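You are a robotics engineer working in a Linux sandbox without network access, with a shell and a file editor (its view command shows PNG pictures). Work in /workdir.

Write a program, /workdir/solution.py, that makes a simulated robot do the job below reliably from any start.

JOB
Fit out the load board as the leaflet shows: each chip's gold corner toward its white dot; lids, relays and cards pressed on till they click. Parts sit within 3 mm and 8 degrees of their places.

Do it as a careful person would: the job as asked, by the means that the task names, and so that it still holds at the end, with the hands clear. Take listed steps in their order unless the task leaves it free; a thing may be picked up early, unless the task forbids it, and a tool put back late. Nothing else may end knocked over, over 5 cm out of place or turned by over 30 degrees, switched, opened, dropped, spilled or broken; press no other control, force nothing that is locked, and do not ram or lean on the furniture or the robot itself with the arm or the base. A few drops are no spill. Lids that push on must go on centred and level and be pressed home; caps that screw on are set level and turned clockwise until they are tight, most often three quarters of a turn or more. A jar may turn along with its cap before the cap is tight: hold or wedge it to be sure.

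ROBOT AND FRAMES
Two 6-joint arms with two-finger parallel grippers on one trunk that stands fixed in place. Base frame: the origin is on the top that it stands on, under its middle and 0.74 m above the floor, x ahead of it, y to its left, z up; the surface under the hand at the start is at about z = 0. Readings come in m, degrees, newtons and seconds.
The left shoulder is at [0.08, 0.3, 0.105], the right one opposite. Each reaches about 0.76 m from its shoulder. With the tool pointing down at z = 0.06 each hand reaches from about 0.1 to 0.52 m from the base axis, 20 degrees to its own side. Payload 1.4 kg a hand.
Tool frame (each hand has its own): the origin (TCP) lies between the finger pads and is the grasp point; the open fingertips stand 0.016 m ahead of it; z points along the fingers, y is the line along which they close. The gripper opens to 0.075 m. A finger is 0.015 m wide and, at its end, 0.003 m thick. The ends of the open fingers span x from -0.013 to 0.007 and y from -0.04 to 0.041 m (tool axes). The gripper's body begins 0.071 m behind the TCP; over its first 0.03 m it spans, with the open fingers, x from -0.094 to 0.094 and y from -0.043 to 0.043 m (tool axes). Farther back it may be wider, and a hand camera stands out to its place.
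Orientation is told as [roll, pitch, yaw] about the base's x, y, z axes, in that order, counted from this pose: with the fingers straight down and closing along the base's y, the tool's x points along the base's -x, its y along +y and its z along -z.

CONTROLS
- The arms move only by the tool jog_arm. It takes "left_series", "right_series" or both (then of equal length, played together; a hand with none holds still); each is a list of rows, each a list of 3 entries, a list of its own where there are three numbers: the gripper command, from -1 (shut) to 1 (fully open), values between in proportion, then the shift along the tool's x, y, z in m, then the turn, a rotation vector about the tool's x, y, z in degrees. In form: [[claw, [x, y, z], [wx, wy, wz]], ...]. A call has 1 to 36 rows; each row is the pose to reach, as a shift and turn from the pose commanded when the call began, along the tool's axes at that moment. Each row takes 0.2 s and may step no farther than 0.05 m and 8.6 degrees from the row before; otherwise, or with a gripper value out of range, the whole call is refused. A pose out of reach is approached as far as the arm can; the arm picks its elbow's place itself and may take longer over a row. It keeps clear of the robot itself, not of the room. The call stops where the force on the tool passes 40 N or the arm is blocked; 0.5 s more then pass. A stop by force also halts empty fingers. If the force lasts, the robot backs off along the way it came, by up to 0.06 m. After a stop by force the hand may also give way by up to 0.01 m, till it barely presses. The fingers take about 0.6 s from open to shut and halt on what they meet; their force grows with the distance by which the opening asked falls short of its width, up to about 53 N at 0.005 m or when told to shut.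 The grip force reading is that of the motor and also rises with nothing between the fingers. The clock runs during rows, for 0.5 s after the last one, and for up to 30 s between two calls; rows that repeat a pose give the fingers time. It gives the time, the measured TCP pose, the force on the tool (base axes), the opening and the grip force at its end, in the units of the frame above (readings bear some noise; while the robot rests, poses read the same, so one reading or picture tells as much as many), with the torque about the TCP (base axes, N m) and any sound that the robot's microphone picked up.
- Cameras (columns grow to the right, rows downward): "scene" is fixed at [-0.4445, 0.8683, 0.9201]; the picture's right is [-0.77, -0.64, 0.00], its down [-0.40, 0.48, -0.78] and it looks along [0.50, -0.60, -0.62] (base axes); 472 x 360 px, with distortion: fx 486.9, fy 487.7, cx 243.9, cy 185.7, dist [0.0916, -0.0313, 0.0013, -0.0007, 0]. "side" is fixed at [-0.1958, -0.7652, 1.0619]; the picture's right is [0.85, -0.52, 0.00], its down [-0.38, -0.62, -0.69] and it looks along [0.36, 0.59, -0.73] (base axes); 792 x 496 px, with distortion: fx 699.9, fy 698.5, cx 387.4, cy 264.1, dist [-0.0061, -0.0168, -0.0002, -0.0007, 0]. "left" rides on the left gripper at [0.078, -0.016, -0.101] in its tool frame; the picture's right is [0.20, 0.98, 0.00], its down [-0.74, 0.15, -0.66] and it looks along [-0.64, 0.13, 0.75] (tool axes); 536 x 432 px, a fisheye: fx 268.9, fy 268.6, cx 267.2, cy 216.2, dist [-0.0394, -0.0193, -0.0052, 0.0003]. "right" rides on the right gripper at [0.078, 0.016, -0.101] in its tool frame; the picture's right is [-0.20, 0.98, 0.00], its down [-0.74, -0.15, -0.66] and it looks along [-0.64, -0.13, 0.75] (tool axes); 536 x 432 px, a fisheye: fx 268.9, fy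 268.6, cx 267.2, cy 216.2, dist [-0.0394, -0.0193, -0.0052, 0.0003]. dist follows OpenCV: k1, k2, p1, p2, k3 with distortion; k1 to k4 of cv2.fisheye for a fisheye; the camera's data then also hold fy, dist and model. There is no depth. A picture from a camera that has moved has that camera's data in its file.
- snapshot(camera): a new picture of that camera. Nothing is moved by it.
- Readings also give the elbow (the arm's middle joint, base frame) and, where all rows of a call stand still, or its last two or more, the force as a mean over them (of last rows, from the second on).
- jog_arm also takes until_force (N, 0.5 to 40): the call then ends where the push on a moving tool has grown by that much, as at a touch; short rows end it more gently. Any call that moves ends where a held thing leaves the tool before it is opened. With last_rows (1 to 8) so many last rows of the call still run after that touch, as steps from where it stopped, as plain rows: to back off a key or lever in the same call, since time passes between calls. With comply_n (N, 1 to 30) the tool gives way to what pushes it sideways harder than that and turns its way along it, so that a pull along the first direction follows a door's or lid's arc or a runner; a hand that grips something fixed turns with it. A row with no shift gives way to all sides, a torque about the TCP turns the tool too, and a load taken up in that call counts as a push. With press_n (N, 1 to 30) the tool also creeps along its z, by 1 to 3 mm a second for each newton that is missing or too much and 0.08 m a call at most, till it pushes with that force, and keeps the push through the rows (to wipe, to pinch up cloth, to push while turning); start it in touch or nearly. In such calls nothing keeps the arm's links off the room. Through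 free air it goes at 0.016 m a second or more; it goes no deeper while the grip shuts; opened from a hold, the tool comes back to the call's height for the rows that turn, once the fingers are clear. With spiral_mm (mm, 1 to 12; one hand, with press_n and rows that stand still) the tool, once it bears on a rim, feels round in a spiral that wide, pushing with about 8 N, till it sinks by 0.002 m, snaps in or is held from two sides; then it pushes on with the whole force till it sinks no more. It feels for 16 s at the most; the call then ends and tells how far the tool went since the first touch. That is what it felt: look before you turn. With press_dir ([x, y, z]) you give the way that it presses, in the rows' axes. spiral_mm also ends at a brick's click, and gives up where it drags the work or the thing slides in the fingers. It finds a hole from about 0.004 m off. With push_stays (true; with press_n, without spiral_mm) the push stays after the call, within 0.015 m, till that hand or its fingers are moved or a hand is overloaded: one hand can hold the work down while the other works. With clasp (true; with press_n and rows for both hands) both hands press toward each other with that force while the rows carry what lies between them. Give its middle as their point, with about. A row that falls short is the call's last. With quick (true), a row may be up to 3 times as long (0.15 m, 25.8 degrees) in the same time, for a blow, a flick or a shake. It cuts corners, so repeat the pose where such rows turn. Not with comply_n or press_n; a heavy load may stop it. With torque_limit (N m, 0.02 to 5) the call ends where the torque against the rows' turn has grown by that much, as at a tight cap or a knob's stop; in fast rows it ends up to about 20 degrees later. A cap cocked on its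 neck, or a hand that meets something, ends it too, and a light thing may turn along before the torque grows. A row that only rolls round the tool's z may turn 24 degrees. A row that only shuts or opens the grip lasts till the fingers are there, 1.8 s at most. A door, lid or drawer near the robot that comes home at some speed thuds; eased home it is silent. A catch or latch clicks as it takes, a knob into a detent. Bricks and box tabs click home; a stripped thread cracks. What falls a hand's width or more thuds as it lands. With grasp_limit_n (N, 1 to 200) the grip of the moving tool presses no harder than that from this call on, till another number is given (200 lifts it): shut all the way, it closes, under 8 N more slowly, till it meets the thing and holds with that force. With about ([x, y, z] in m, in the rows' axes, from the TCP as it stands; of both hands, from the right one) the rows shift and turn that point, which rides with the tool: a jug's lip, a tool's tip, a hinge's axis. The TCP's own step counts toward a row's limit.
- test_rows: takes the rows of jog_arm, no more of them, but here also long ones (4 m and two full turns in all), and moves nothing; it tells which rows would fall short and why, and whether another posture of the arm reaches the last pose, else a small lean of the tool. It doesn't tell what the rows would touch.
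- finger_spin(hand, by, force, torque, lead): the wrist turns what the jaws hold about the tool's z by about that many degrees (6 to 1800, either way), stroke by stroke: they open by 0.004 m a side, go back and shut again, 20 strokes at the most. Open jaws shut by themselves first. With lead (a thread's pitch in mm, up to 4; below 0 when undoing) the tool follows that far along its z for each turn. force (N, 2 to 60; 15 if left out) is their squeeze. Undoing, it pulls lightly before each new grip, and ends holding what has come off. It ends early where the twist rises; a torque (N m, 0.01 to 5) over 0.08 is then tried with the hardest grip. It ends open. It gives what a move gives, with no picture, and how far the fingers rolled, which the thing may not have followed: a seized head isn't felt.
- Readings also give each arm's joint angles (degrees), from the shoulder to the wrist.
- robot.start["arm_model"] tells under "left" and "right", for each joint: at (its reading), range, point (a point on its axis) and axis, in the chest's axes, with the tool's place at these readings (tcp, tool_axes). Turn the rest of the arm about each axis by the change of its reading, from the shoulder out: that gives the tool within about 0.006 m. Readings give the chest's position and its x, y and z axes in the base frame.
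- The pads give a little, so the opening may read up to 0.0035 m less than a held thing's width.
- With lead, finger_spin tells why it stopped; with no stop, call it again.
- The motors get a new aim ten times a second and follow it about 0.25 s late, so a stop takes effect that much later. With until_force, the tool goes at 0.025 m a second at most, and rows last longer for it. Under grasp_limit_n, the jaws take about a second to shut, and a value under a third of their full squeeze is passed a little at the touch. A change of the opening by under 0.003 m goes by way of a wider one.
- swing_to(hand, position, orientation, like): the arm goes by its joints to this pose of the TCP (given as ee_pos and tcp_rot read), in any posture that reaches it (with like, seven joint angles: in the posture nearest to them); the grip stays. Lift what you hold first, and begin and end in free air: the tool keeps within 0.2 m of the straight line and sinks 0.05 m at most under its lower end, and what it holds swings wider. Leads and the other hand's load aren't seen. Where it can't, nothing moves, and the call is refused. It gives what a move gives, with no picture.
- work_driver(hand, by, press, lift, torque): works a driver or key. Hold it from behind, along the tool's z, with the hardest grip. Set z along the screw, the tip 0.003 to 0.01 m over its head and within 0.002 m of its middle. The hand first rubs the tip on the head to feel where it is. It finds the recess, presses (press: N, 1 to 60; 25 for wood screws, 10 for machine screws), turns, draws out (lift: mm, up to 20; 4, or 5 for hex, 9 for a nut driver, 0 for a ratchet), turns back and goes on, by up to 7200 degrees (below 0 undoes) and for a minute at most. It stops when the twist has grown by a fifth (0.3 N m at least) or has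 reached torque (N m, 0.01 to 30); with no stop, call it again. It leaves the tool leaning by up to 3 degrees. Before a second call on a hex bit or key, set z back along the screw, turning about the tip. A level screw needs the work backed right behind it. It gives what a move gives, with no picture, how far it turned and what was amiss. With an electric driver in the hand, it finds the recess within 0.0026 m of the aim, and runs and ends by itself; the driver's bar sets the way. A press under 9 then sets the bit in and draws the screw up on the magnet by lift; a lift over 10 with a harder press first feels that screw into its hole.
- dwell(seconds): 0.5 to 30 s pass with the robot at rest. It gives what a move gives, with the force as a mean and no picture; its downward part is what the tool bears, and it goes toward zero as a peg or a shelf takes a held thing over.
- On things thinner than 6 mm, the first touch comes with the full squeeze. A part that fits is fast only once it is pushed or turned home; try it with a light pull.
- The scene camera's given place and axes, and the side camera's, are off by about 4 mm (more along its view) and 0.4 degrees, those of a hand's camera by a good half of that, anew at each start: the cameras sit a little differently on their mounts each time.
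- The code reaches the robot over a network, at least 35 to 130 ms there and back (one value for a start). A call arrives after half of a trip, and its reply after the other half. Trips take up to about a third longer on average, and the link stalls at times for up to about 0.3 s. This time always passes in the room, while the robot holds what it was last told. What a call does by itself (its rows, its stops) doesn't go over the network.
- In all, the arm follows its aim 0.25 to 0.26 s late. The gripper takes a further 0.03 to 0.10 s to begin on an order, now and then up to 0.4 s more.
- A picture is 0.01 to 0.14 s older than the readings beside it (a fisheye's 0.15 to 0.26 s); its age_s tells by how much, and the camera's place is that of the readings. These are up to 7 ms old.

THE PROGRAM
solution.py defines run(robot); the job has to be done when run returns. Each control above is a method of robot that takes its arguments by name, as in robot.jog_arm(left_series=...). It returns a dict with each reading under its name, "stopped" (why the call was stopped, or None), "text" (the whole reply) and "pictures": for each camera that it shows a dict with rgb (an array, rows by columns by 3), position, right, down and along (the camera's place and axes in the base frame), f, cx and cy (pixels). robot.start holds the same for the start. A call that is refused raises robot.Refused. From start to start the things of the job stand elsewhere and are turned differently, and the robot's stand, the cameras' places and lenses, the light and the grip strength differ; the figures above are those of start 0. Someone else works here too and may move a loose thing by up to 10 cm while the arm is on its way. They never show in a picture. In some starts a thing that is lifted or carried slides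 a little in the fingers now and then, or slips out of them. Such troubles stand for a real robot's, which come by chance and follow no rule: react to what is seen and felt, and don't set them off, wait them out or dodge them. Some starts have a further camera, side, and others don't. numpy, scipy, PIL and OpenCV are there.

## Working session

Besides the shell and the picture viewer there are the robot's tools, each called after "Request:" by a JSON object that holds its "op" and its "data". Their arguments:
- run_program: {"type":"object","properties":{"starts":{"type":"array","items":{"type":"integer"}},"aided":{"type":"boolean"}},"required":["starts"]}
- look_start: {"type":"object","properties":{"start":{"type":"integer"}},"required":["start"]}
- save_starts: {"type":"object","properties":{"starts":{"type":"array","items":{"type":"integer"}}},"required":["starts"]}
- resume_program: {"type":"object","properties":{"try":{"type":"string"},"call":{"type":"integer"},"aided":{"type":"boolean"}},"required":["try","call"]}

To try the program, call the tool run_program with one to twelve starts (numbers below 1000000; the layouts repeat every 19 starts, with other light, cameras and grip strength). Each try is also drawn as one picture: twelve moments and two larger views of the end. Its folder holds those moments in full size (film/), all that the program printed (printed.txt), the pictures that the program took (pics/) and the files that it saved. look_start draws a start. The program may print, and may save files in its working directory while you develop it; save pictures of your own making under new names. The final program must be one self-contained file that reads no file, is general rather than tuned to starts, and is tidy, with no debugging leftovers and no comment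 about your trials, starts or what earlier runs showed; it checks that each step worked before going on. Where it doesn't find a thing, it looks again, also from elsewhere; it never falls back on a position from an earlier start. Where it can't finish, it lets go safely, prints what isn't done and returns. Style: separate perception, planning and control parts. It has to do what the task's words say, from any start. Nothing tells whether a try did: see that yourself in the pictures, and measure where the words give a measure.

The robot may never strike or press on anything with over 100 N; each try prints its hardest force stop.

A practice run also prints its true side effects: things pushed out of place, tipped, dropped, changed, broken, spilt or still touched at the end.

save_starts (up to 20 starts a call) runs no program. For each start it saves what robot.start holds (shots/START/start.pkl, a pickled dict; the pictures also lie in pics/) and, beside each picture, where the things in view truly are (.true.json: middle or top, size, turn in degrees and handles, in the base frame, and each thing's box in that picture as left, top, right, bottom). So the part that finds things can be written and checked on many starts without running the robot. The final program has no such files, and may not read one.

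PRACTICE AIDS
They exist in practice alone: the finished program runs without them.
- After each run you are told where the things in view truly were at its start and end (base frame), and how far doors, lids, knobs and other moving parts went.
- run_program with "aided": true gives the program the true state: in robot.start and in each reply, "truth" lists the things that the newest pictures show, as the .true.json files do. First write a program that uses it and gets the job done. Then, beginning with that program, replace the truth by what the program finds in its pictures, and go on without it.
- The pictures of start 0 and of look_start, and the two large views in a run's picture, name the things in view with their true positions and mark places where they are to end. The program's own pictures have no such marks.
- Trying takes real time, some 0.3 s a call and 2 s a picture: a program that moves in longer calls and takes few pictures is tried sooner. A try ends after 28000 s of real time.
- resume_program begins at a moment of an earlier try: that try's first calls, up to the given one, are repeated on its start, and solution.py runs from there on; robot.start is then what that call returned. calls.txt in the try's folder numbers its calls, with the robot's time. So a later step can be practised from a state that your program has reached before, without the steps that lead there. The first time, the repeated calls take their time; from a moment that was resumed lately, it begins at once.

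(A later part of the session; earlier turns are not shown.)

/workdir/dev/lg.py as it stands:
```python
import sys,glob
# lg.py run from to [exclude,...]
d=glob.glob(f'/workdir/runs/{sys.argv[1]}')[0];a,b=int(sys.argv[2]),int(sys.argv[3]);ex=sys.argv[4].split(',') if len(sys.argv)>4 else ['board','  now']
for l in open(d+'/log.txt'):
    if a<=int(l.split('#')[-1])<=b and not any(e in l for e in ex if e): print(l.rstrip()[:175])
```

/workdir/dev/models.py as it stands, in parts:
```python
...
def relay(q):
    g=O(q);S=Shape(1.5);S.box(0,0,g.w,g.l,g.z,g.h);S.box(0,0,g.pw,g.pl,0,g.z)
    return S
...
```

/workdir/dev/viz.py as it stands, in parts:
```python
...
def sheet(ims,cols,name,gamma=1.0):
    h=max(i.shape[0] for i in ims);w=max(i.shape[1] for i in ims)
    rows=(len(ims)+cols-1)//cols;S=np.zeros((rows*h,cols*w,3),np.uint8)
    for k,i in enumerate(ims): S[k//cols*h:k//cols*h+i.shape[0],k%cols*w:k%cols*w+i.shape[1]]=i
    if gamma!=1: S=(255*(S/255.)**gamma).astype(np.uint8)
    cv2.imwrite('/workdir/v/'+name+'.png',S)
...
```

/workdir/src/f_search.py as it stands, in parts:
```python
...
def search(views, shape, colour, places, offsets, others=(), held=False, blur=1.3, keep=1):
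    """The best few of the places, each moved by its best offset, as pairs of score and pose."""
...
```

```bash
cd /workdir; python dev/lg.py 027_start16 425 457 xx; sed -n 436,470p runs/027_start16/trace.txt | cut -c1-200; sed -n 499,514p runs/027_start16/trace.txt | cut -c1-330; cd dev; python -c "
import viz,cv2,glob
viz.sheet([cv2.imread(f)[:,:,::-1] for f in sorted(glob.glob('../runs/027_start16/s0[67]*red_card.jpg'))[:8]],4,'sv')"; sed -n 1,30p viz.py
```

```text
 closed 11.2 [-0.26  0.25  2.07  0.15  0.17  0.05] #425
  held 0.55 116 [-1.05  0.47  1.68 -1.27 -1.69  0.53] #428
  board fit 0.62 618 #428
  board [-1.3   0.2   0.48  0.14 -0.08  0.12] #428
  now [-0.26  1.11 11.64] 0.17 #429
  now [ 0.38 -0.35 11.18] 0.42 #430
  now [-0.72  0.41 11.45] 0.4 #431
  held 0.58 114 [-0.83  0.4   1.57  0.87 -0.51  0.33] #432
  board fit 0.57 578 #432
  board None #432
  now [-0.55 -1.15 12.04] 0.62 #433
  now [-1.64 -1.68  9.51] 0.49 #434
  now [-1.2  -0.14 11.78] 0.32 #435
  in [-0.22 -0.19  6.02] 10.0 [0.6, 1.6, 5.2] #436
  home [-0.1   0.18  5.96] [2.4, 0.9, 8.6] #437
   press [281.33 491.56  77.16] [1.9, 1.9, 11.5] False #438
   press [281.28 491.18  76.74] [0.9, 1.3, 13.6] False #439
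   press [281.16 491.07  76.24] [2.5, -0.2, 18.0] False #440
   press [283.3  492.22  73.24] [0.7, -0.4, 19.7] False #441
   press [285.77 492.31  70.07] [2.7, 0.2, 22.5] False #442
   press [285.05 491.76  68.87] [2.2, -0.5, 24.7] False #443
   press [284.5  491.42  66.07] [1.7, -1.0, 26.7] False #444
  spiral [7.06 0.69 0.68] [1.6, 0.7, 1.4] #447
  held 0.52 160 [-2.94  0.35  3.57  1.59 13.95  0.51] #450
  board fit 0.58 613 #450
  board None #450
  now [ 0.41  0.49 11.54] 0.18 #451
  now [ 1.27 -0.87 11.39] 0.34 #452
  now [ 0.93  0.51 11.84] 0.18 #453
  held 0.53 160 [-1.91  0.26  2.25  1.64 14.77 -0.01] #454
  board fit 0.58 590 #454
  board None #454
  now [-0.3  -0.61 12.28] 0.26 #455
  now [-0.76  0.21 12.41] 0.28 #456
  now [ 0.4   0.3  12.32] 0.09 #457
436 728.9 jog l 5  [-37.2, 9.6, 0.0, 104.1, 62.2, 83.8, -33.5] P [290, 482, 78] F [0.6, 1.6, 5.2] M [-0.03, 0.11, -0.01] w 11.1
437 730.1 jog l 3  [-37.3, 9.3, 0.0, 104.5, 61.9, 83.8, -33.6] P [289, 482, 78] F [2.4, 0.9, 8.6] M [-0.04, 0.17, 0.04] w 11.1
438 731.3 jog l 3  [-37.1, 8.8, 0.0, 105.2, 61.3, 83.9, -33.6] P [289, 482, 77] F [1.9, 1.9, 11.5] M [-0.01, 0.28, -0.05] w 11.1
439 732.5 jog l 3  [-36.9, 8.8, 0.0, 105.2, 61.3, 84.3, -33.5] P [289, 481, 77] F [0.9, 1.3, 13.6] M [-0.01, 0.29, -0.04] w 11.1
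440 733.7 jog l 3  [-37.0, 8.8, 0.0, 105.4, 61.2, 84.3, -33.5] P [288, 482, 76] F [2.5, -0.2, 18.0] M [-0.01, 0.42, 0.0] w 11.1
441 734.9 jog l 3  [-36.9, 9.4, 0.0, 105.4, 60.5, 84.2, -33.5] P [291, 482, 73] F [0.7, -0.4, 19.7] M [0.08, 0.43, 0.0] w 10.9
442 736.1 jog l 3  [-36.9, 9.8, 0.0, 105.6, 59.7, 83.8, -33.6] P [293, 482, 70] F [2.7, 0.2, 22.5] M [0.14, 0.36, -0.02] w 10.9
443 737.3 jog l 3  [-36.9, 10.0, 0.0, 105.7, 59.8, 83.8, -33.6] P [292, 482, 69] F [2.2, -0.5, 24.7] M [0.14, 0.28, 0.0] w 10.9
444 738.5 jog l 3  [-36.9, 10.5, 0.0, 105.8, 59.8, 83.7, -33.6] P [292, 482, 66] F [1.7, -1.0, 26.7] M [0.24, 0.29, 0.0] w 10.9
445 739.7 jog l 3  [-36.8, 9.7, 0.0, 105.3, 59.8, 83.8, -33.6] P [294, 483, 72] F [2.2, 0.9, 6.0] M [0.02, 0.2, 0.01] w 10.9
446 756.5 jog l 2 {'press_n': 5, 'spiral_mm': 3, 'press_dir': [0.10982637885626771, -0.006729489249634168, 0.9939280056833888]} [-37.3, 9.8, 0.0, 105.2, 59.8, 83.0, -34.4] P [294, 484, 72] F [0.0, -1.
447 757.3 swi l 0  [-37.3, 9.7, 0.0, 105.1, 59.9, 82.8, -34.4] P [295, 483, 72] F [1.6, 0.7, 1.4] M [-0.05, 0.06, 0.0] w 10.9
448 758.3 jog l 2  [-37.3, 9.7, 0.0, 105.1, 59.9, 82.8, -34.4] P [295, 483, 72] F [0.8, -0.5, 0.6] M [-0.01, 0.05, -0.02] w 10.9
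449 759.5 jog l 3  [-37.2, 9.7, 0.0, 101.3, 65.4, 83.7, -33.4] P [291, 482, 90] F [-0.3, -0.9, -1.4] M [0.01, -0.03, -0.07] w 10.9
450 snap 
451 762.5 jog l 3  [-37.1, 9.6, 0.0, 102.8, 63.6, 83.9, -33.6] P [290, 482, 83] F [-0.2, 0.8, 0.6] M [-0.02, 0.03, -0.02] w 10.9
452 763.7 jog l 3  [-37.2, 9.6, 0.0, 102.8, 63.6, 83.6, -33.2] P [290, 482, 83] F [-0.7, -0.7, 0.7] M [0.03, 0.07, 0.02] w 10.9
453 764.9 jog l 3  [-37.2, 9.6, 0.0, 102.7, 63.6, 83.9, -33.5] P [290, 483, 84] F [0.1, 0.4, 0.9] M [-0.04, -0.02, -0.01] w 10.9
454 snap 
455 768.0 jog l 3  [-37.3, 9.6, 0.0, 102.7, 64.0, 83.8, -33.4] P [289, 482, 84] F [0.9, 0.1, -0.1] M [-0.02, 0.03, -0.01] w 10.9
456 769.2 jog l 3  [-37.1, 9.6, 0.0, 102.7, 64.0, 84.0, -33.4] P [289, 482, 84] F [0.9, 0.5, 1.4] M [-0.04, -0.03, -0.02] w 10.9
457 770.4 jog l 3  [-37.1, 9.6, 0.0, 102.7, 63.8, 83.9, -33.5] P [290, 482, 84] F [0.4, 0.2, 0.8] M [0.0, 0.02, -0.01] w 10.9
458 772.0 jog l 5  [-37.2, 9.8, 0.0, 104.7, 61.3, 83.9, -33.5] P [290, 483, 74] F [-0.1, -0.6, 1.2] M [-0.03, 0.01, 0.0] w 10.9
459 773.0 jog l 2  [-37.2, 9.8, 0.0, 105.1, 60.9, 83.9, -33.5] P [290, 483, 72] F [0.9, -0.5, 3.9] M [-0.06, 0.1, -0.04] w 10.9
460 774.2 jog l 3  [-37.2, 9.9, 0.0, 105.1, 60.8, 83.8, -33.5] P [290, 483, 72] F [0.0, -0.7, 6.3] M [0.02, 0.2, -0.02] w 10.9
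461 775.4 jog l 3  [-37.2, 9.9, 0.0, 105.2, 60.8, 83.8, -33.5] P [290, 483, 72] F [0.3, 0.8, 10.9] M [0.01, 0.28, -0.04] w 10.9
462 776.6 jog l 3  [-37.2, 10.0, 0.0, 105.2, 60.7, 83.7, -33.5] P [290, 483, 71] F [0.1, -0.6, 14.5] M [0.06, 0.27, -0.05] w 10.9
463 777.8 jog l 3  [-37.3, 9.8, 0.0, 105.4, 60.5, 83.7, -33.5] P [290, 483, 71] F [1.7, 1.4, 19.5] M [0.12, 0.42, -0.06] w 10.9
464 779.0 jog l 3  [-37.3, 9.8, 0.0, 105.5, 60.4, 83.7, -33.5] P [290, 483, 71] F [1.5, 0.7, 22.6] M [0.13, 0.41, -0.03] w 10.9
465 780.2 jog l 3  [-37.2, 9.9, 0.0, 105.8, 60.3, 83.7, -33.5] P [289, 481, 69] F [0.1, -0.2, 25.1] M [0.14, 0.3, -0.02] w 10.9
466 781.2 jog l 2  [-37.2, 9.6, 0.0, 105.4, 60.3, 83.8, -33.5] P [291, 483, 72] F [0.0, 0.8, 3.9] M [0.1, 0.11, 0.0] w 10.9
467 798.4 jog l 2 {'press_n': 5, 'spiral_mm': 3, 'press_dir': [0.1015364707499277, -0.001266228669795492, 0.9948310116661044]} [-38.0, 9.5, 0.0, 105.5, 60.2, 82.6, -34.6] P [291, 484, 72] F [-1.1, -1.
468 799.2 swi l 0  [-37.9, 9.4, 0.0, 105.4, 60.3, 82.5, -34.5] P [292, 484, 73] F [0.0, 0.8, 2.2] M [0.02, 0.05, -0.03] w 10.9
469 800.2 jog l 2  [-37.2, 9.5, 0.0, 105.4, 60.2, 83.5, -33.8] P [292, 483, 72] F [-1.4, 0.0, 1.6] M [0.01, 0.02, -0.04] w 10.9
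470 801.4 jog l 3  [-37.0, 9.7, 0.0, 105.4, 60.3, 83.7, -33.7] P [292, 482, 72] F [0.5, 1.0, 7.0] M [-0.01, -0.01, -0.04] w 10.9
499 851.1 jog l 2  [-37.0, 9.6, 0.0, 105.4, 60.1, 83.8, -33.4] P [292, 482, 72] F [0.5, 1.4, 4.5] M [0.07, -0.03, 0.01] w 10.9
500 852.4 jog l 3  [-37.1, 9.2, 0.0, 102.0, 65.0, 84.1, -33.3] P [288, 481, 89] F [-0.2, -0.2, -1.8] M [0.0, -0.04, -0.02] w 10.9
501 853.3 jog l 2  [-37.0, 9.1, 0.0, 101.9, 65.3, 84.0, -33.3] P [288, 481, 90] F [-0.9, -0.9, -0.5] M [-0.01, 0.0, 0.04] w 10.9
502 854.6 jog l 3  [-36.8, 9.0, 0.0, 98.6, 68.9, 84.0, -33.3] P [289, 480, 105] F [-0.7, 0.7, -1.6] M [0.05, -0.07, -0.01] w 10.9
503 858.8 jog l 17  [-87.5, 4.7, 0.0, 130.6, 77.8, 48.3, -49.4] P [150, 408, 67] F [0.5, 1.2, 1.2] M [-0.02, 0.03, -0.02] w 10.9 left hand out of reach, approached as far as the arm can: row 16 (row 16: the arm would meet the robot's body; short by 0.01 m and 1.0 degrees)
504 859.6 swi l 0  [-87.6, 4.8, 0.0, 130.6, 77.8, 48.4, -49.4] P [150, 408, 67] F [-0.5, -0.1, -0.7] M [-0.06, 0.01, -0.01] w 10.9
505 860.5 jog l 2  [-87.4, 4.8, 0.0, 130.6, 77.8, 48.4, -49.4] P [151, 408, 67] F [-1.0, 0.2, -0.1] M [-0.04, -0.02, 0.02] w 10.9
506 861.8 jog l 3  [-87.3, 2.9, 0.0, 128.5, 81.5, 48.3, -49.4] P [151, 409, 82] F [0.7, -0.3, -1.7] M [0.03, 0.05, -0.02] w 10.9
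507 862.9 jog l 3  [-87.6, 5.3, 0.0, 130.6, 78.5, 48.3, -49.2] P [150, 406, 68] F [0.3, 2.6, 0.0] M [-0.03, -0.03, -0.03] w 10.9 left hand out of reach, approached as far as the arm can: row 2 (row 2: the arm would meet the robot's body; short by 0.008 m and 1.0 degrees)
508 863.7 swi l 0  [-87.5, 5.4, 0.0, 130.6, 78.5, 48.3, -49.2] P [150, 406, 68] F [0.5, -0.2, -1.0] M [-0.03, 0.01, 0.0] w 10.9
509 864.5 jog l 4  [-87.6, 5.7, 0.0, 131.1, 77.4, 48.3, -49.2] P [150, 406, 64] F [0.7, -1.1, 1.3] M [-0.05, 0.03, 0.0] w 10.9 left hand out of reach, approached as far as the arm can: row 1 (row 1: the arm would meet the robot's body; short by 0.005 m and 0.0 degrees)
510 865.3 swi l 0  [-87.6, 5.7, 0.0, 131.1, 77.4, 48.3, -49.2] P [150, 406, 64] F [0.6, -0.2, -0.8] M [-0.04, -0.02, 0.02] w 10.9
511 866.3 jog l 2  [-87.6, 5.7, 0.0, 131.1, 77.4, 48.3, -49.2] P [150, 406, 64] F [0.5, -0.4, -0.4] M [0.01, 0.0, -0.01] w 10.9
512 867.5 jog l 3  [-87.2, 3.1, 0.0, 129.1, 81.4, 48.3, -48.9] P [151, 406, 81] F [-0.5, 0.9, -1.1] M [0.03, -0.01, -0.02] w 10.9
513 868.4 jog l 2  [-87.4, 5.1, 0.0, 130.5, 78.4, 48.3, -49.3] P [151, 406, 68] F [-0.1, 1.1, 1.6] M [-0.05, 0.01, -0.03] w 10.9 left hand out of reach, approached as far as the arm can: row 1 (row 1: the arm would meet the robot's body; short by 0.008 m and 0.0 degrees)
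514 870.3 swi l 0  [-87.6, 5.1, 0.0, 130.6, 78.4, 48.3, -49.4] P [150, 406, 68] F [0.6, -0.7, 0.1] M [-0.01, -0.02, 0.04] w 10.9
from base import *
def crop(p,uv,fov=26,n=400,up=None):
    z=ray(p,np.array(uv,float));u=np.array([0,-1.,0]) if up is None else up
    x=np.cross(u,z);x/=np.linalg.norm(x);y=np.cross(z,x)
    g=(np.arange(n)-n/2+.5)/(n/2)*np.tan(np.radians(fov/2))
    X=z+g[None,:,None]*x+g[:,None,None]*y
    m=proj(p,X).astype(np.float32)
    return cv2.remap(p['rgb'][:,:,::-1].copy(),m[...,0],m[...,1],cv2.INTER_CUBIC)
def sheet(ims,cols,name,gamma=1.0):
    h=max(i.shape[0] for i in ims);w=max(i.shape[1] for i in ims)
    rows=(len(ims)+cols-1)//cols;S=np.zeros((rows*h,cols*w,3),np.uint8)
    for k,i in enumerate(ims): S[k//cols*h:k//cols*h+i.shape[0],k%cols*w:k%cols*w+i.shape[1]]=i
    if gamma!=1: S=(255*(S/255.)**gamma).astype(np.uint8)
    cv2.imwrite('/workdir/v/'+name+'.png',S)
def log(run): return pickle.load(open(f'/workdir/runs/{run}/log.pkl','rb'))
def ortho(p,C,x0,x1,y0,y1,z,res=0.0002):
    # image: up=+x, left=+y
    xs=np.arange(x1,x0,-res);ys=np.arange(y1,y0,-res)
    X=np.stack(np.broadcast_arrays(xs[:,None],ys[None,:],z),-1)
    m=proj(p,app(inv(C),X)).astype(np.float32)
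    return cv2.remap(p['rgb'][:,:,::-1].copy(),m[...,0],m[...,1],cv2.INTER_CUBIC)
def grid(im,x1,y1,res,step=0.02):
    im=im.copy()
    for k in range(-50,50):
        v=int(round((x1-k*step)/res));u=int(round((y1-k*step)/res))
        if 0<=v<im.shape[0]: cv2.line(im,(0,v),(12,v),(0,0,255));cv2.putText(im,'%d'%round(k*step*1000),(14,v+4),0,.4,(0,255,255))
        if 0<=u<im.shape[1]: cv2.line(im,(u,0),(u,12),(0,0,255));cv2.putText(im,'%d'%round(k*step*1000),(u-10,24),0,.4,(0,255,255))
    return im
```

View /workdir/v/sv.png

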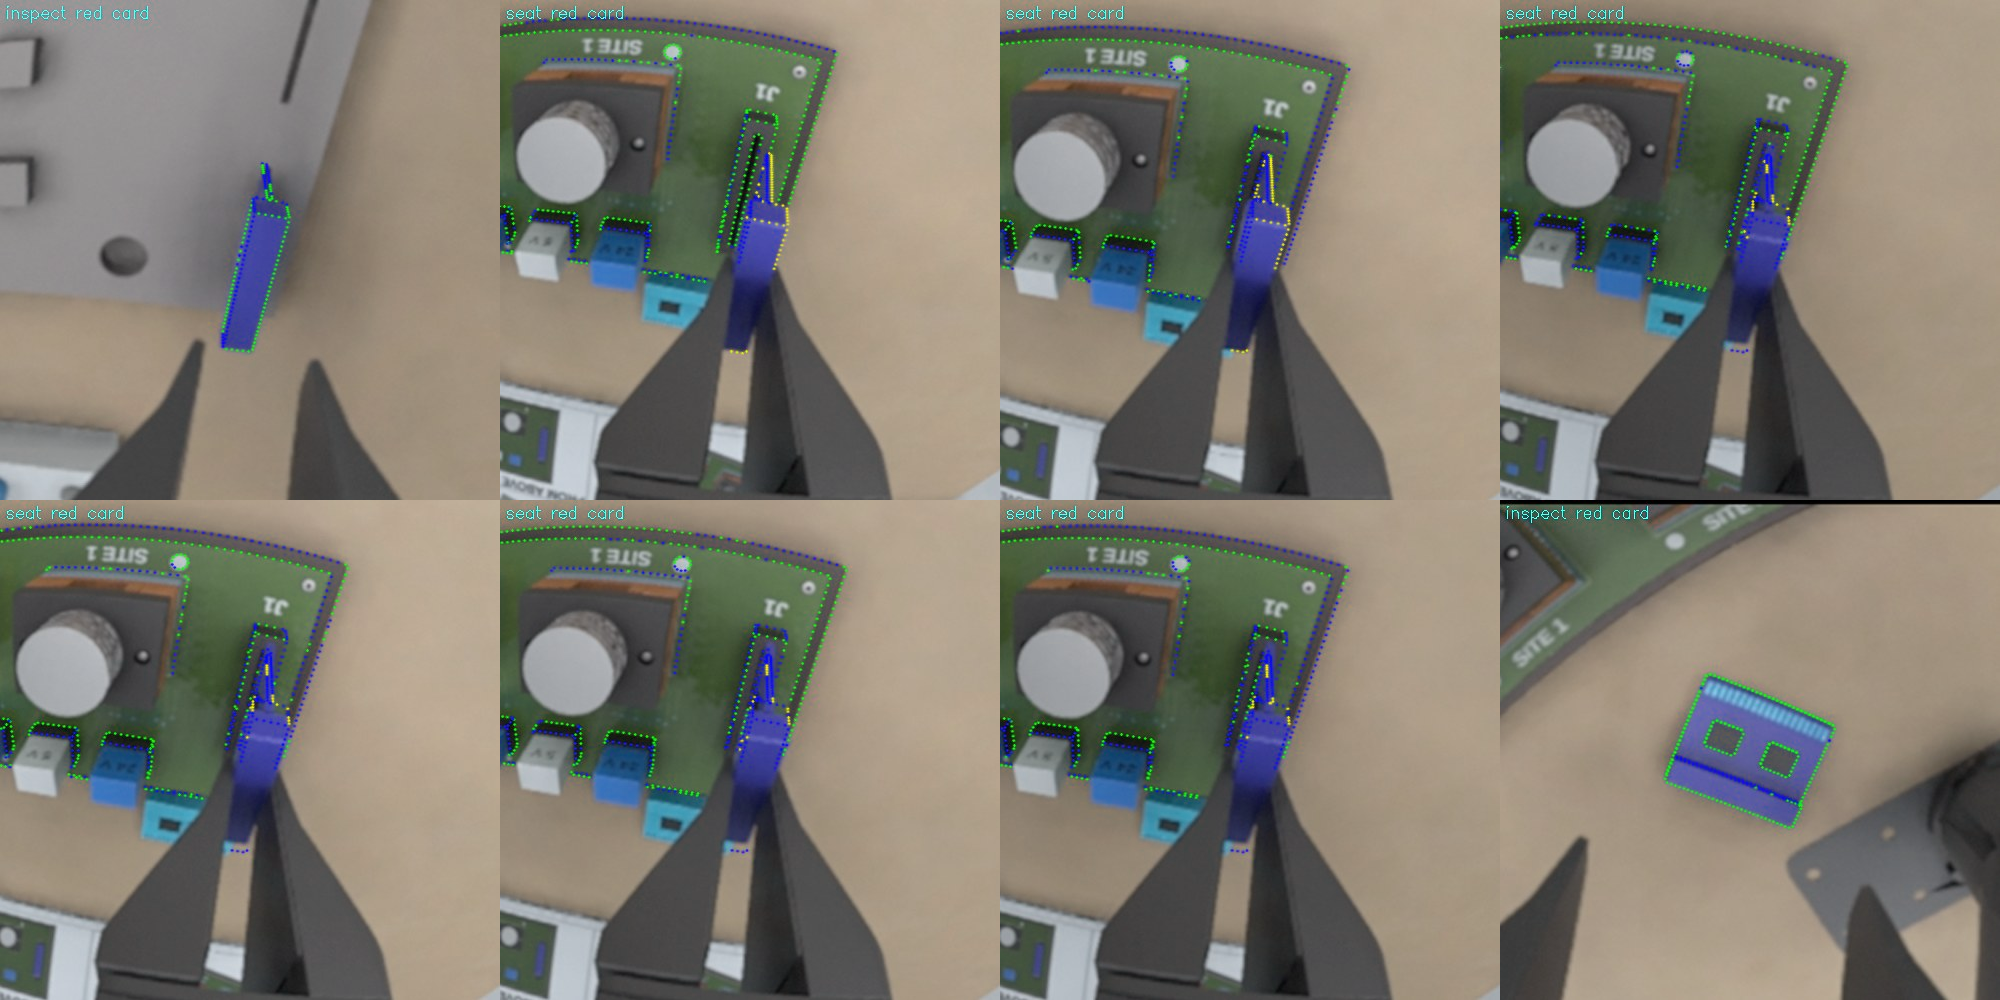

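```bash
cd /workdir; python dev/lg.py 027_start3 425 560 '  now'; ls runs/027_start3 | grep relay | tr '\n' ' '
```

```text
   press [319.21 196.46  43.26] [-0.9, 0.3, 8.7] False #425
   press [319.45 196.69  41.76] [1.0, 0.1, 15.4] True #426
  released [-0.15  0.68 -0.31] True #429
  board fit 0.89 915 #430
 SEAT white relay in K2 2.63 [-0.39 -0.54  1.5  -0.66 -2.99 -0.76] #430
 TRUTH [ 7. -2.  0.] -91.0 3 [0.015, 0.045] #430
CK 11 call 430 t 723.9 cpu 98 #430
orange relay in K3 at [ 211. -194.   16.] left 1.2 ('final', 22, 23, 21, 37) #430
 inspect 2.4 [-0.79  0.56 -0.11  0.34  0.57 -0.44] #433
 down [ 0.37  0.33  0.51 -0.1   0.17  0.14] #435
 closed 20.1 [0.14 0.11 0.42 0.1  0.16 0.14] #436
  held 0.81 50 [-0.51  0.02  0.1   0.1  -2.29 -0.09] #439
  board fit 0.87 592 #439
  board [-0.6   0.89 -0.1   0.11 -0.03  0.15] #439
  held 0.79 51 [ 0.11  0.06 -0.18  0.07 -0.37 -0.08] #443
  board fit 0.86 576 #443
  board [ 0.16 -0.07  0.22 -0.06  0.09 -0.04] #443
  held 0.77 51 [-0.01  0.13 -0.   -0.01 -0.03 -0.11] #447
  board fit 0.87 556 #447
  board [-0.34 -0.51 -0.09 -0.03 -0.1  -0.03] #447
  held 0.79 51 [-0.    0.    0.    0.04 -0.08 -0.09] #451
  board fit 0.88 578 #451
  board [ 0.66  0.86 -0.02  0.13  0.04  0.15] #451
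  in [-0.97 -0.17  6.6 ] 8.0 [-0.6, -0.2, 8.1] #455
  pushed [-0.74 -0.14  6.14] [-1.6, -0.3, 10.7] #456
  spiral [ 1.67 -0.13  2.1 ] [0.5, -0.5, 0.8] #459
  home [ 1.62 -0.03  1.89] [-3.6, 1.3, 2.8] #460
   press [318.98 159.05  42.32] [-2.0, -0.2, 6.8] False #461
   press [318.69 159.3   40.41] [-1.0, 1.4, 10.7] True #462
  released [ 1.1  -0.44  0.  ] True #465
  board fit 0.87 665 #466
 SEAT orange relay in K3 2.27 [ 0.61 -0.11  0.55  0.36  0.69 -0.74] #466
 TRUTH [ 9. -2.  0.] -90.0 3 [0.015, 0.045] #466
CK 12 call 466 t 787.0 cpu 101 #466
orange relay in K4 at [440.  26.  14.] left 2.6 ('final', 30, 30, 16, 32) #466
 inspect 2.31 [ 0.85 -1.51 -0.47 -0.88 -0.28  0.07] #469
 down [ 0.43 -0.52  0.93  0.22  0.1   0.37] #472
 closed 15.0 [ 0.72 -0.59  1.34  0.37 -0.01  0.3 ] #473
  held 0.83 38 [-2.09  0.62  0.41 -0.55 -6.19  0.48] #476
  board fit 0.81 320 #476
  board [-0.6   0.63  0.09  0.11  0.39 -0.05] #476
  held 0.59 31 [-0.78 -0.1   6.22  0.17 22.01 -0.13] #479
  board fit 0.82 309 #479
  board [ 0.34  0.19  0.04  0.05 -0.04  0.05] #479
  held 0.49 48 [ 7.23 -0.02  6.61  0.07 19.25 -0.06] #482
  board fit 0.83 178 #482
  board [-0.35  0.09 -0.08  0.04 -0.53  0.13] #482
  in [ 0.3  -0.42  3.94] 8.0 [0.9, 0.4, 3.5] #486
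  home [ 0.66 -1.13  3.93] [1.0, 1.3, 4.7] #487
   press [321.88 134.59  43.95] [-2.2, -0.5, 6.5] False #488
   press [321.94 135.    43.18] [0.1, 0.9, 11.0] False #489
   press [322.42 135.46  42.4 ] [-1.9, 0.5, 14.6] False #490
   press [322.27 135.78  41.91] [-0.7, -0.5, 18.5] False #491
   press [321.39 136.16  39.67] [-1.2, 1.4, 21.7] False #492
   press [319.6  137.27  36.55] [-1.3, 0.1, 25.4] False #493
  spiral [ 3.5  -5.35  5.31] [1.0, 0.4, -0.3] #496
  held 0.7 29 [-0.79 -0.   -0.27  0.07 -0.6  -0.11] #499
  board fit 0.68 187 #499
  board [-0.01 -0.07  0.52  0.12 -0.11 -0.27] #499
  held 0.63 36 [-2.14 -0.28 -3.4   0.32 -6.54 -0.13] #503
  board fit 0.77 179 #503
  board [ 0.23  0.21 -0.57 -0.11 -0.06  0.22] #503
  held 0.65 30 [-1.88 -0.72  4.54  0.76 -9.84 -0.19] #506
  board fit 0.75 182 #506
  board [-0.56 -0.76 -0.06 -0.07  0.28 -0.1 ] #506
  held 0.58 31 [-0.19  0.04 -0.14 -0.06 -1.17 -0.01] #510
  board fit 0.82 244 #510
  board [ 0.24  0.47  0.03 -0.05  0.09  0.03] #510
  in [-0.62  0.5   4.1 ] 8.0 [0.6, 0.7, 5.8] #514
  home [-0.32 -0.15  3.95] [-0.2, -0.2, 5.7] #515
   press [321.3  136.99  44.73] [0.6, 0.5, 9.9] False #516
   press [321.7  137.47  44.26] [-0.3, -0.9, 12.7] False #517
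   press [321.79 137.63  43.79] [-2.4, 0.4, 15.9] False #518
   press [322.31 138.08  43.58] [-0.7, -0.5, 21.0] False #519
   press [320.3  139.02  40.16] [-1.1, -0.9, 22.5] False #520
   press [319.28 139.66  38.13] [-0.7, 1.0, 25.4] False #521
  spiral [ 0.18 -3.88  4.88] [-0.6, 0.6, 1.7] #524
  released [ 0.89 -3.38  5.09] False #528
 top press ('left', np.float64(0.0)) #528
  board fit 0.87 799 #531
   press [321.45 121.07  49.17] [-1.8, 1.1, 1.9] False #535
 top press ('left', np.float64(0.0)) #537
  board fit 0.87 806 #540
   press [320.55 119.72  50.74] [1.1, -0.3, 1.7] False #545
  board fit 0.87 810 #548
 SEAT orange relay in K4 0.88 [-2.18 -0.49 -0.15  0.89  4.3   0.7 ] #548
  board fit 0.82 515 #555
 SEAT orange relay in K4 0.9 [-1.08  0.74 -1.65 -0.09  1.48 -0.33] #555
  board fit 0.89 822 #555
 SEAT orange relay in K4 1.05 [-1.03 -2.02  0.3  -2.06  2.1   1.57] #555
TROUBLE Lost('the orange relay does not sit in its seat') #555
 find orange relay [] #559
s058_inspect_orange_relay.jpg s059_seat_orange_relay.jpg s060_seat_orange_relay.jpg s061_done_orange_relay.jpg s062_inspect_white_relay.jpg s063_seat_white_relay.jpg s064_seat_white_relay.jpg s065_seat_white_relay.jpg s066_done_white_relay.jpg s067_inspect_orange_relay.jpg s068_seat_orange_relay.jpg s069_seat_orange_relay.jpg s070_seat_orange_relay.jpg s071_seat_orange_relay.jpg s072_done_orange_relay.jpg s073_inspect_orange_relay.jpg s074_seat_orange_relay.jpg s075_seat_orange_relay.jpg s076_seat_orange_relay.jpg s077_seat_orange_relay.jpg s078_seat_orange_relay.jpg s079_seat_orange_relay.jpg s080_seat_orange_relay.jpg s081_done_orange_relay.jpg s082_done_orange_relay.jpg s083_done_orange_relay.jpg s084_inspect_orange_relay.jpg s085_seat_orange_relay.jpg s086_seat_orange_relay.jpg s087_done_orange_relay.jpg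 
```

```bash
cd /workdir; for r in 3 7 10 16; do grep -h "board fit" runs/027_start$r/log.txt | awk '{printf "%s ", $3}'; echo; done | cut -c1-420
```

```text
0.89 0.9 0.88 0.85 0.87 0.84 0.87 0.9 0.9 0.86 0.84 0.85 0.85 0.84 0.84 0.83 0.84 0.91 0.9 0.9 0.91 0.9 0.88 0.86 0.9 0.86 0.8 0.81 0.8 0.87 0.82 0.84 0.83 0.83 0.83 0.83 0.82 0.82 0.83 0.81 0.81 0.83 0.82 0.82 0.8 0.92 0.94 0.87 0.92 0.91 0.91 0.89 0.87 0.86 0.87 0.88 0.87 0.81 0.82 0.83 0.68 0.77 0.75 0.82 0.87 0.87 0.87 0.82 0.89 0.88 0.83 0.86 0.83 0.89 0.88 0.86 0.94 0.94 0.91 0.91 
0.88 0.88 0.86 0.88 0.89 0.83 0.85 0.86 0.83 0.89 0.88 0.88 0.89 0.9 0.9 0.85 0.83 0.84 0.84 0.86 0.84 0.89 0.9 0.88 0.81 0.82 0.83 0.84 0.85 0.85 0.85 0.91 0.94 0.87 0.91 0.88 0.89 0.91 0.9 0.91 0.92 0.85 0.87 0.85 0.86 0.9 0.86 0.85 0.84 0.86 0.89 0.89 0.75 0.83 0.83 0.82 0.82 0.89 0.87 0.86 0.88 
0.83 0.85 0.85 0.81 0.78 0.79 0.79 0.81 0.81 0.79 0.76 0.79 0.77 0.82 0.81 0.84 0.88 0.86 0.86 0.84 0.79 0.8 0.77 0.85 0.85 0.85 0.8 0.81 0.78 0.75 0.8 0.78 0.89 0.9 0.89 0.84 0.77 0.75 0.77 0.88 0.87 0.87 0.87 0.84 0.84 0.85 0.75 0.75 0.74 0.87 0.83 0.8 0.88 0.91 0.86 0.89 
0.82 0.85 0.77 0.84 0.83 0.82 0.81 0.81 0.8 0.74 0.76 0.76 0.85 0.85 0.85 0.83 0.88 0.87 0.86 0.75 0.78 0.74 0.79 0.8 0.8 0.75 0.72 0.72 0.72 0.73 0.72 0.73 0.74 0.91 0.91 0.89 0.84 0.88 0.88 0.87 0.74 0.74 0.74 0.74 0.71 0.85 0.85 0.86 0.84 0.62 0.57 0.58 0.58 0.57 0.57 0.82 0.89 0.91 0.87 
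```

```bash
cd /workdir/dev; cat sh.py; python -c "
import viz,cv2,glob
viz.sheet([cv2.imread(f) for f in sorted(glob.glob('../runs/027_start3/s0[78]*relay.jpg'))[3:11]],4,'sv')"
```

```text
import sys,glob,cv2;sys.path[:0]=['/workdir/dev']
from viz import sheet
# usage: sh.py run pattern [cols] [scale] [from] [to]
a=sys.argv;fs=sorted(sum([glob.glob(f'/workdir/runs/{a[1]}*/s*{p}*.jpg') for p in a[2].split(',')],[]));sc=float(a[4]) if len(a)>4 else .8
fs=fs[int(a[5]) if len(a)>5 else 0:int(a[6]) if len(a)>6 else None][:24]
sheet([cv2.resize(cv2.imread(f),None,fx=sc,fy=sc,interpolation=cv2.INTER_AREA) for f in fs],int(a[3]) if len(a)>3 else 3,'sv');print(len(fs))
```

View /workdir/v/sv.png

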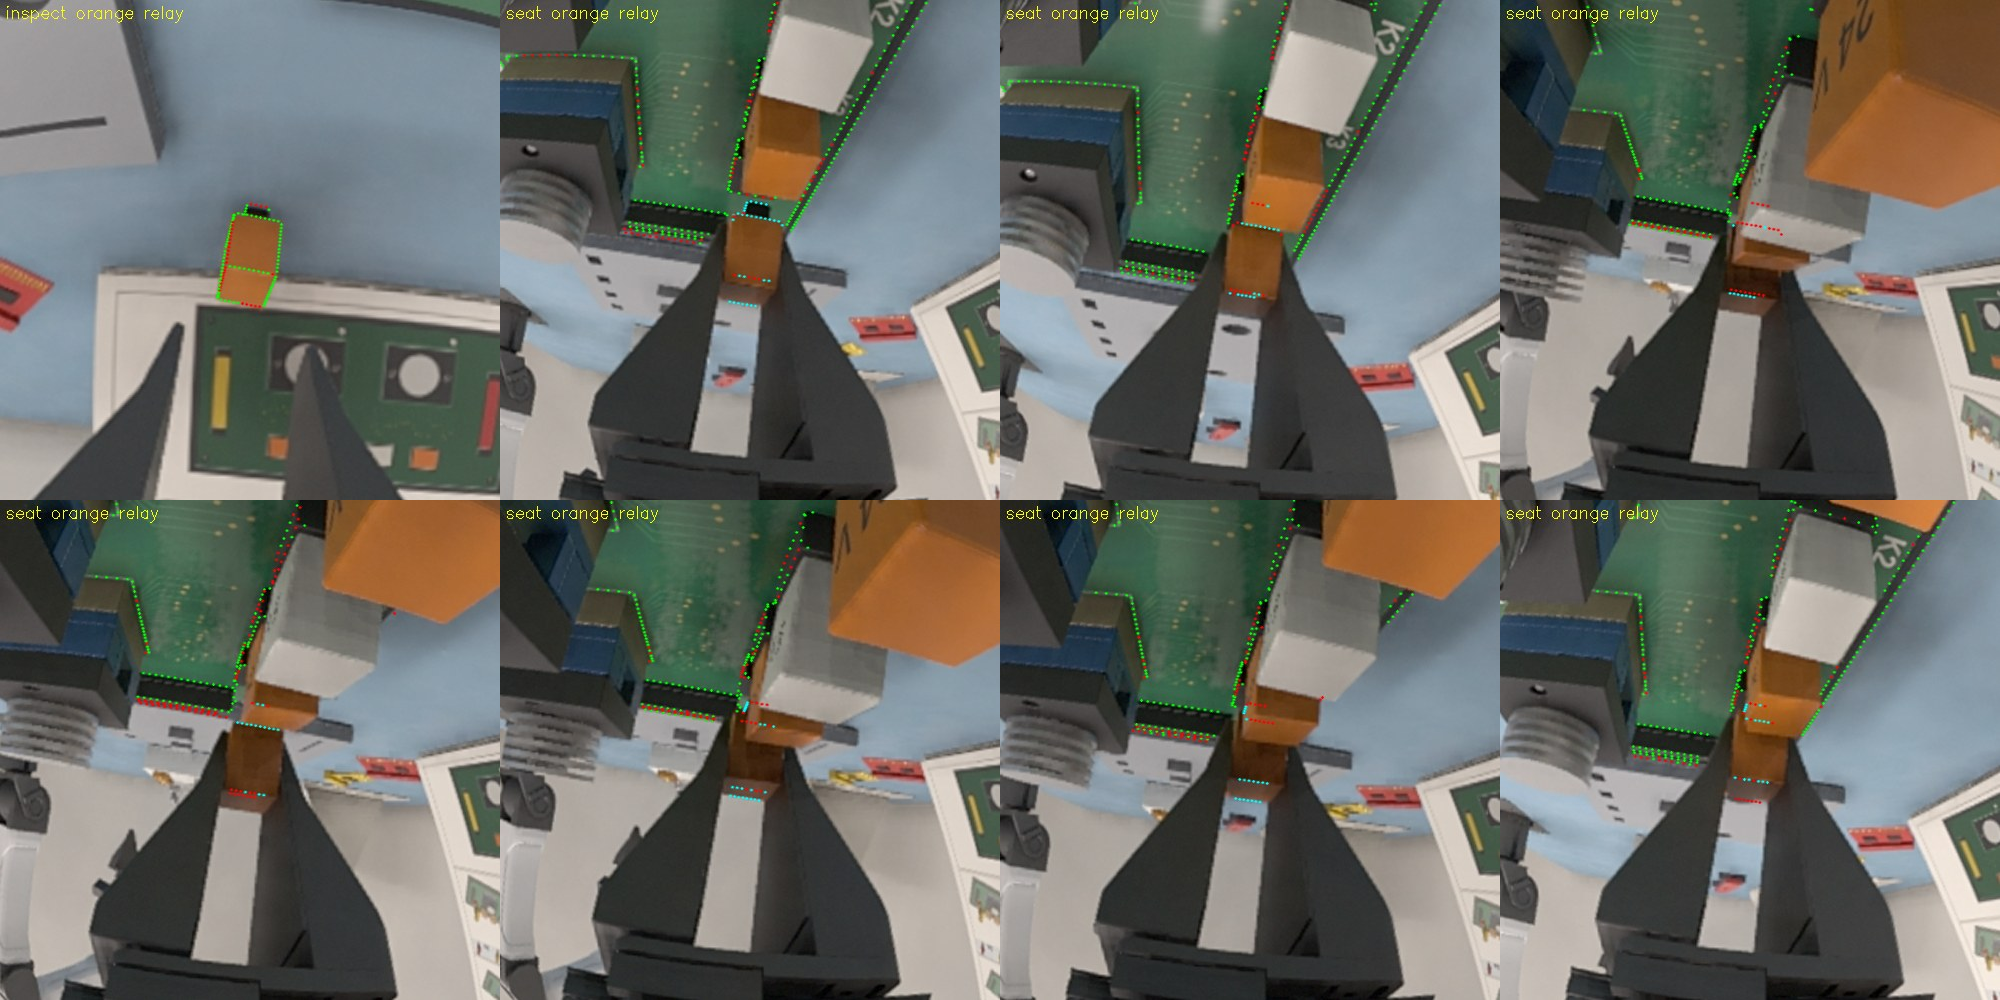

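```bash
cd /workdir; cat > dev/hs.py <<'F'
import sys,glob,re,numpy as np,collections
np.set_printoptions(precision=1,suppress=True,linewidth=170)
def arr(l): return np.array([float(x) for x in re.search(r'\[([^\]]*)\]',l).group(1).split()])
R=collections.defaultdict(list)
for d in sorted(sum([glob.glob(f'/workdir/runs/{a}*') for a in sys.argv[1:]],[])):
    cur=None
    for l in open(d+'/log.txt'):
        m=re.match(r'(.*?) (on site|in K|in J)',l)
        if m and ' at ' in l:
            cur=dict(run=d[-11:].split('/')[-1],n=l.split('#')[-1].strip(),h=[],sp=0,plan=l[l.index('('):].split('#')[0] if "('final" in l else None,rel=None,ins=None);R[m.group(1).replace('orange ','').replace('white ','').replace('red ','').replace('yellow ','')].append(cur)
        elif cur and l.startswith('  held') and cur['ins'] is None: cur['h'].append((float(l.split()[1]),int(l.split()[2]),arr(l)))
        elif cur and l.startswith('  in ') and cur['ins'] is None: cur['ins']=arr(l)
        elif cur and l.startswith('  spiral'): cur['sp']+=1
        elif cur and l.startswith('  released'): cur['rel']=arr(l)
for k,v in R.items():
    if 'card' in k: continue
    print(k)
    for c in v:
        if c['plan'] and c['h']: print('  ',c['run'],c['n'],c['plan'][10:-2],'s %.2f n %d'%c['h'][0][:2],c['h'][0][2][[0,1,2,4]],'sum',sum(h[2] for h in c['h'])[[0,2,4]],'rel',c['rel'],'@'*c['sp'])
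F
python dev/hs.py 027 | cut -c1-150
```

```text
contact block
   027_start10 52 0, 0, 56, 72 s 0.87 n 213 [-0.8 -0.  -0.5 -0.3] sum [-0.9 -0.5 -0.3] rel [-0.1  0.1  0.1] 
   027_start10 80 0, 0, 56, 72 s 0.86 n 213 [ 0.1 -0.1 -0.4 -0.3] sum [ 0.1 -0.4 -0.2] rel [0.6 0.5 0.5] 
   027_start16 46 1, 0, 56, 72 s 0.88 n 213 [ 0.5  0.  -0.6 -0.6] sum [ 0.5 -0.6 -0.7] rel [-0.5  0.   0.3] 
   027_start16 70 15, 15, 42, 58 s 0.76 n 191 [ 0.1 -0.1  0.1  0.2] sum [ 0.2 -0.2 -0.3] rel [ 0.  -0.3  0.4] 
   027_start3 51 0, 0, 56, 72 s 0.89 n 213 [-0.9 -0.1 -0.9 -0.5] sum [-0.9 -0.9 -0.4] rel [-0.2 -0.5 -0.1] 
   027_start3 74 0, 0, 56, 72 s 0.90 n 213 [ 0.3 -0.1 -0.4 -0.7] sum [ 0.3 -0.4 -0.7] rel [0.1 0.1 0.2] 
   027_start7 50 0, 0, 56, 72 s 0.90 n 212 [-0.3 -0.  -0.3 -0.7] sum [-0.3 -0.3 -0.7] rel [-0.1  0.1  0.4] 
   027_start7 70 0, 0, 42, 58 s 0.89 n 199 [-0.9 -0.1 -0.6 -0.1] sum [-0.8 -0.7  0.1] rel [-0.2  0.1 -0.5] 
chip nest
   027_start10 102 0, 0, 56, 72 s 0.71 n 296 [ 1.9 -0.1 -0.4 -0.3] sum [ 1.9 -0.4 -0.1] rel [ 0.6  0.1 -0.1] 
   027_start10 120 0, 0, 56, 72 s 0.72 n 294 [-0.1 -0.  -1.3 -0.3] sum [-0.2 -1.3 -0.3] rel [ 0.3 -0.8  0.1] 
   027_start16 93 8, 8, 56, 72 s 0.72 n 291 [ 1.4  0.  -1.2 -0.2] sum [ 1.5 -1.3 -0.3] rel [ 0.   0.2 -0.2] 
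   027_start16 127 0, 0, 56, 72 s 0.74 n 293 [ 0.  -0.  -0.8 -0.2] sum [ 0.1 -0.8 -0.2] rel [-0.   0.1 -0.2] 
   027_start3 95 1, 0, 56, 72 s 0.77 n 295 [-0.3 -0.1 -0.5 -0. ] sum [-0.3 -0.5 -0.1] rel [ 0.5  0.2 -0.2] 
   027_start3 118 0, 0, 56, 72 s 0.79 n 294 [-0.4 -0.1 -0.3 -0.6] sum [-0.4 -0.2 -0.6] rel [ 0.3  0.4 -0.3] 
   027_start7 90 0, 0, 56, 72 s 0.77 n 293 [ 0.9  0.  -0.8 -0.5] sum [ 1.  -0.8 -0.4] rel [-0.2 -0.4 -0. ] 
   027_start7 108 30, 30, 56, 72 s 0.85 n 241 [-0.1  0.  -1.7 -1.6] sum [-0.2 -1.6 -1.2] rel [ 0.   0.2 -0.1] 
chip
   027_start10 143 9, 8, 27, 43 s 0.81 n 95 [ 0.7  0.2 -0.4 -0. ] sum [ 0.6 -0.2  0.2] rel [ 0.8 -0.3 -1.9] 
   027_start10 165 15, 15, 27, 43 s 0.76 n 92 [-0.4  0.1 -0.5 -0.6] sum [-0.2 -0.5  0.1] rel [ 0.7 -0.5 -1.2] 
   027_start16 149 0, 0, 27, 43 s 0.84 n 95 [-0.6  0.1  0.1  0.4] sum [-0.5 -0.   0.3] rel [-0.1 -0.1 -1.5] 
   027_start16 176 7, 8, 27, 43 s 0.80 n 94 [-0.8  0.3 -0.2  0.1] sum [-0.8 -0.2 -0.1] rel [-0.3 -0.1 -1.6] 
   027_start3 140 8, 8, 27, 43 s 0.81 n 94 [-0.8 -0.   0.4 -0.2] sum [-1.3  1.1 -0.5] rel [ 0.5 -0.7 -2.3] 
   027_start3 166 15, 15, 27, 43 s 0.84 n 91 [-1.   0.  -0.8 -1.6] sum [-1.3  0.1  0. ] rel [ 0.8 -1.8 -0.2] @
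   027_start7 133 8, 8, 27, 43 s 0.83 n 94 [-1.   0.1  0.2 -0.5] sum [-1.1  0.5 -0.7] rel [-0.4  0.5 -1.2] 
   027_start7 169 8, 8, 27, 43 s 0.80 n 94 [ 0.1 -0.1  0.2 -0.4] sum [ 0.2  0.4 -1.1] rel [-0.2  0.4 -0.8] 
socket lid
   027_start10 190 1, 0, 56, 72 s 0.88 n 168 [-2.1  0.1 -1.4 -1.1] sum [-2.1 -1.4 -1.1] rel [ 0.7  0.2 -0.7] 
   027_start10 211 22, 23, 42, 58 s 0.78 n 158 [-0.1 -0.  -0.3 -0.2] sum [-0.2 -0.4 -0.7] rel [-0.5 -0.6 -0.2] 
   027_start16 199 0, 0, 56, 72 s 0.87 n 168 [ 0.   0.1 -0.3 -0.4] sum [ 0.1 -0.5 -0.6] rel [ 0.7 -0.2 -0.4] 
   027_start16 221 8, 8, 56, 72 s 0.81 n 166 [ 0.1  0.1  0.1 -0.2] sum [ 0.2 -0.  -0.1] rel [ 0.8  0.1 -0.7] 
   027_start3 206 0, 0, 56, 72 s 0.90 n 168 [-0.5 -0.1 -0.3 -0.3] sum [-0.5 -0.3 -0.4] rel [ 0.3 -0.1 -0.3] 
   027_start3 228 8, 8, 56, 72 s 0.88 n 166 [ 0.7 -0.1 -0.  -1.1] sum [ 0.7  0.  -1.1] rel [ 0.3  0.2 -0.1] 
   027_start7 190 1, 0, 56, 72 s 0.90 n 168 [ 0.   0.1 -0.4  0.1] sum [-0.  -0.4 -0.3] rel [ 0.6  0.1 -0.4] 
   027_start7 215 0, 0, 42, 58 s 0.72 n 154 [ 0.1 -0.2 -1.2 -2.4] sum [-0.  -0.1 -0.7] rel [-0.2 -0.4 -0.2] 
heat sink
   027_start10 234 0, 0, 32, 48 s 0.83 n 65 [-0.6  0.1  0.6  0.5] sum [-0.6  0.3  0.2] rel [ 0.1  0.3 -0.7] 
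   027_start10 255 15, 15, 32, 48 s 0.82 n 68 [ 0.2  0.  -0.9 -0.4] sum [ 0.3 -1.  -0.2] rel [ 0.5  0.  -0.5] 
   027_start16 244 0, 0, 32, 48 s 0.87 n 66 [-0.5  0.1 -0.4  0.2] sum [-0.5 -0.5  0.3] rel [0.7 0.3 0.3] 
   027_start16 261 15, 15, 32, 48 s 0.74 n 66 [-0.2 -0.1 -0.2  0.3] sum [-0.3 -0.1  0.3] rel [ 1.6 -0.2 -0.4] @@
   027_start3 251 0, 0, 32, 48 s 0.70 n 67 [-1.2 -0.1 -0.4 -6.5] sum [-1.5 -0.2 -8.4] rel None @@@
   027_start3 330 0, 0, 32, 48 s 0.90 n 67 [ 0.4  0.  -0.3  0.4] sum [ 0.4 -0.3  0.4] rel [ 0.2  0.3 -0.9] @
   027_start3 363 8, 8, 32, 48 s 0.93 n 65 [-1.4  0.1  1.1  0.1] sum [-1.6  1.3 -0.1] rel [ 0.2 -0.3 -1.8] 
   027_start7 239 7, 8, 32, 48 s 0.86 n 65 [-0.2 -0.1  0.1  0.1] sum [ 0.  -0.1  0.4] rel [-0.4 -0.3 -1.6] 
   027_start7 262 0, 0, 32, 48 s 0.85 n 66 [ 0.4 -0.1 -0.6  0.4] sum [ 0.3 -0.6  0.5] rel [-0.2  0.3  0.1] 
relay
   027_start10 276 0, 0, 21, 37 s 0.94 n 43 [-0.6 -0.   0.3 -0.6] sum [-0.7  0.4 -0.6] rel [-0.4 -0.2  1.4] 
   027_start10 301 30, 30, 16, 32 s 0.74 n 49 [ 0.1  0.  -1.7 -2.1] sum [-3.   2.6 -3.5] rel None 
   027_start10 322 0, 0, 16, 32 s 0.85 n 61 [ 0.3 -0.4 -0.5 -1.3] sum [ 0.6 -1.1 -1.3] rel [-0.2  1.   2.8] 
   027_start10 347 0, 0, 21, 37 s 0.93 n 44 [-0.4  0.  -0.7 -1.2] sum [-0.6 -0.5 -1.4] rel [0.4 0.1 0.7] 
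   027_start10 382 15, 15, 16, 32 s 0.82 n 49 [-1.1  0.2 -0.6  1.1] sum [-1.  -0.7  1.2] rel [ 0.5 -0.8  0.3] 
   027_start16 302 0, 0, 21, 37 s 0.89 n 44 [ 0.2 -0.1  0.2 -0.4] sum [ 0.1  0.3 -0.4] rel [0.2 0.  1. ] 
   027_start16 327 0, 0, 21, 37 s 0.87 n 45 [ 0.5 -0.1 -1.3 -1.6] sum [ 1.1 -2.2 -1.8] rel [-0.2 -0.9  2.4] 
   027_start16 357 0, 0, 16, 32 s 0.76 n 59 [ 0.8 -0.2  0.2 -0.8] sum [ 1.3 -0.5 -0.7] rel [ 0.  -0.1  0.6] 
   027_start16 388 0, 0, 21, 37 s 0.93 n 47 [ 0.4 -0.1  0.  -0.6] sum [ 0.4 -0.  -0.5] rel [ 0.2 -0.2  0.9] 
   027_start3 385 0, 0, 21, 37 s 0.91 n 44 [-0.5 -0.1 -0.5 -1.4] sum [-0.6 -0.5 -1.3] rel [-0.1  0.2  1.3] 
   027_start3 406 0, 0, 21, 37 s 0.85 n 48 [0.3 0.1 0.5 2.5] sum [0.2 0.8 3.2] rel [-0.1  0.7 -0.3] 
   027_start3 430 22, 23, 21, 37 s 0.81 n 50 [-0.5  0.   0.1 -2.3] sum [-0.4 -0.1 -2.8] rel [ 1.1 -0.4  0. ] @
   027_start3 466 30, 30, 16, 32 s 0.83 n 38 [-2.1  0.6  0.4 -6.2] sum [ 4.4 13.2 35.1] rel [ 0.9 -3.4  5.1] @@
   027_start3 567 7, 8, 16, 32 s 0.78 n 64 [ 0.2  0.2 -0.7  0.8] sum [ 0.2 -0.8  0.5] rel [0.2 0.  0.2] 
   027_start7 287 0, 0, 21, 37 s 0.90 n 43 [-0.1 -0.  -0.5 -0.7] sum [-0.  -0.6 -0.6] rel [-0.1  0.3  0.9] 
   027_start7 313 7, 8, 21, 37 s 0.81 n 45 [-0.2  0.   1.   2.3] sum [-0.1  1.1  3. ] rel [-0.6 -0.1 -0.1] 
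   027_start7 337 8, 8, 21, 37 s 0.84 n 48 [ 0.5  0.1 -0.7 -1.1] sum [ 0.9 -1.3 -1.3] rel [-0.5 -0.3  0.3] 
   027_start7 364 8, 8, 21, 37 s 0.77 n 52 [ 0.3 -0.1 -0.7 -0.9] sum [ 0.6 -1.1 -0.9] rel [-0.   0.6  0.9] 
```

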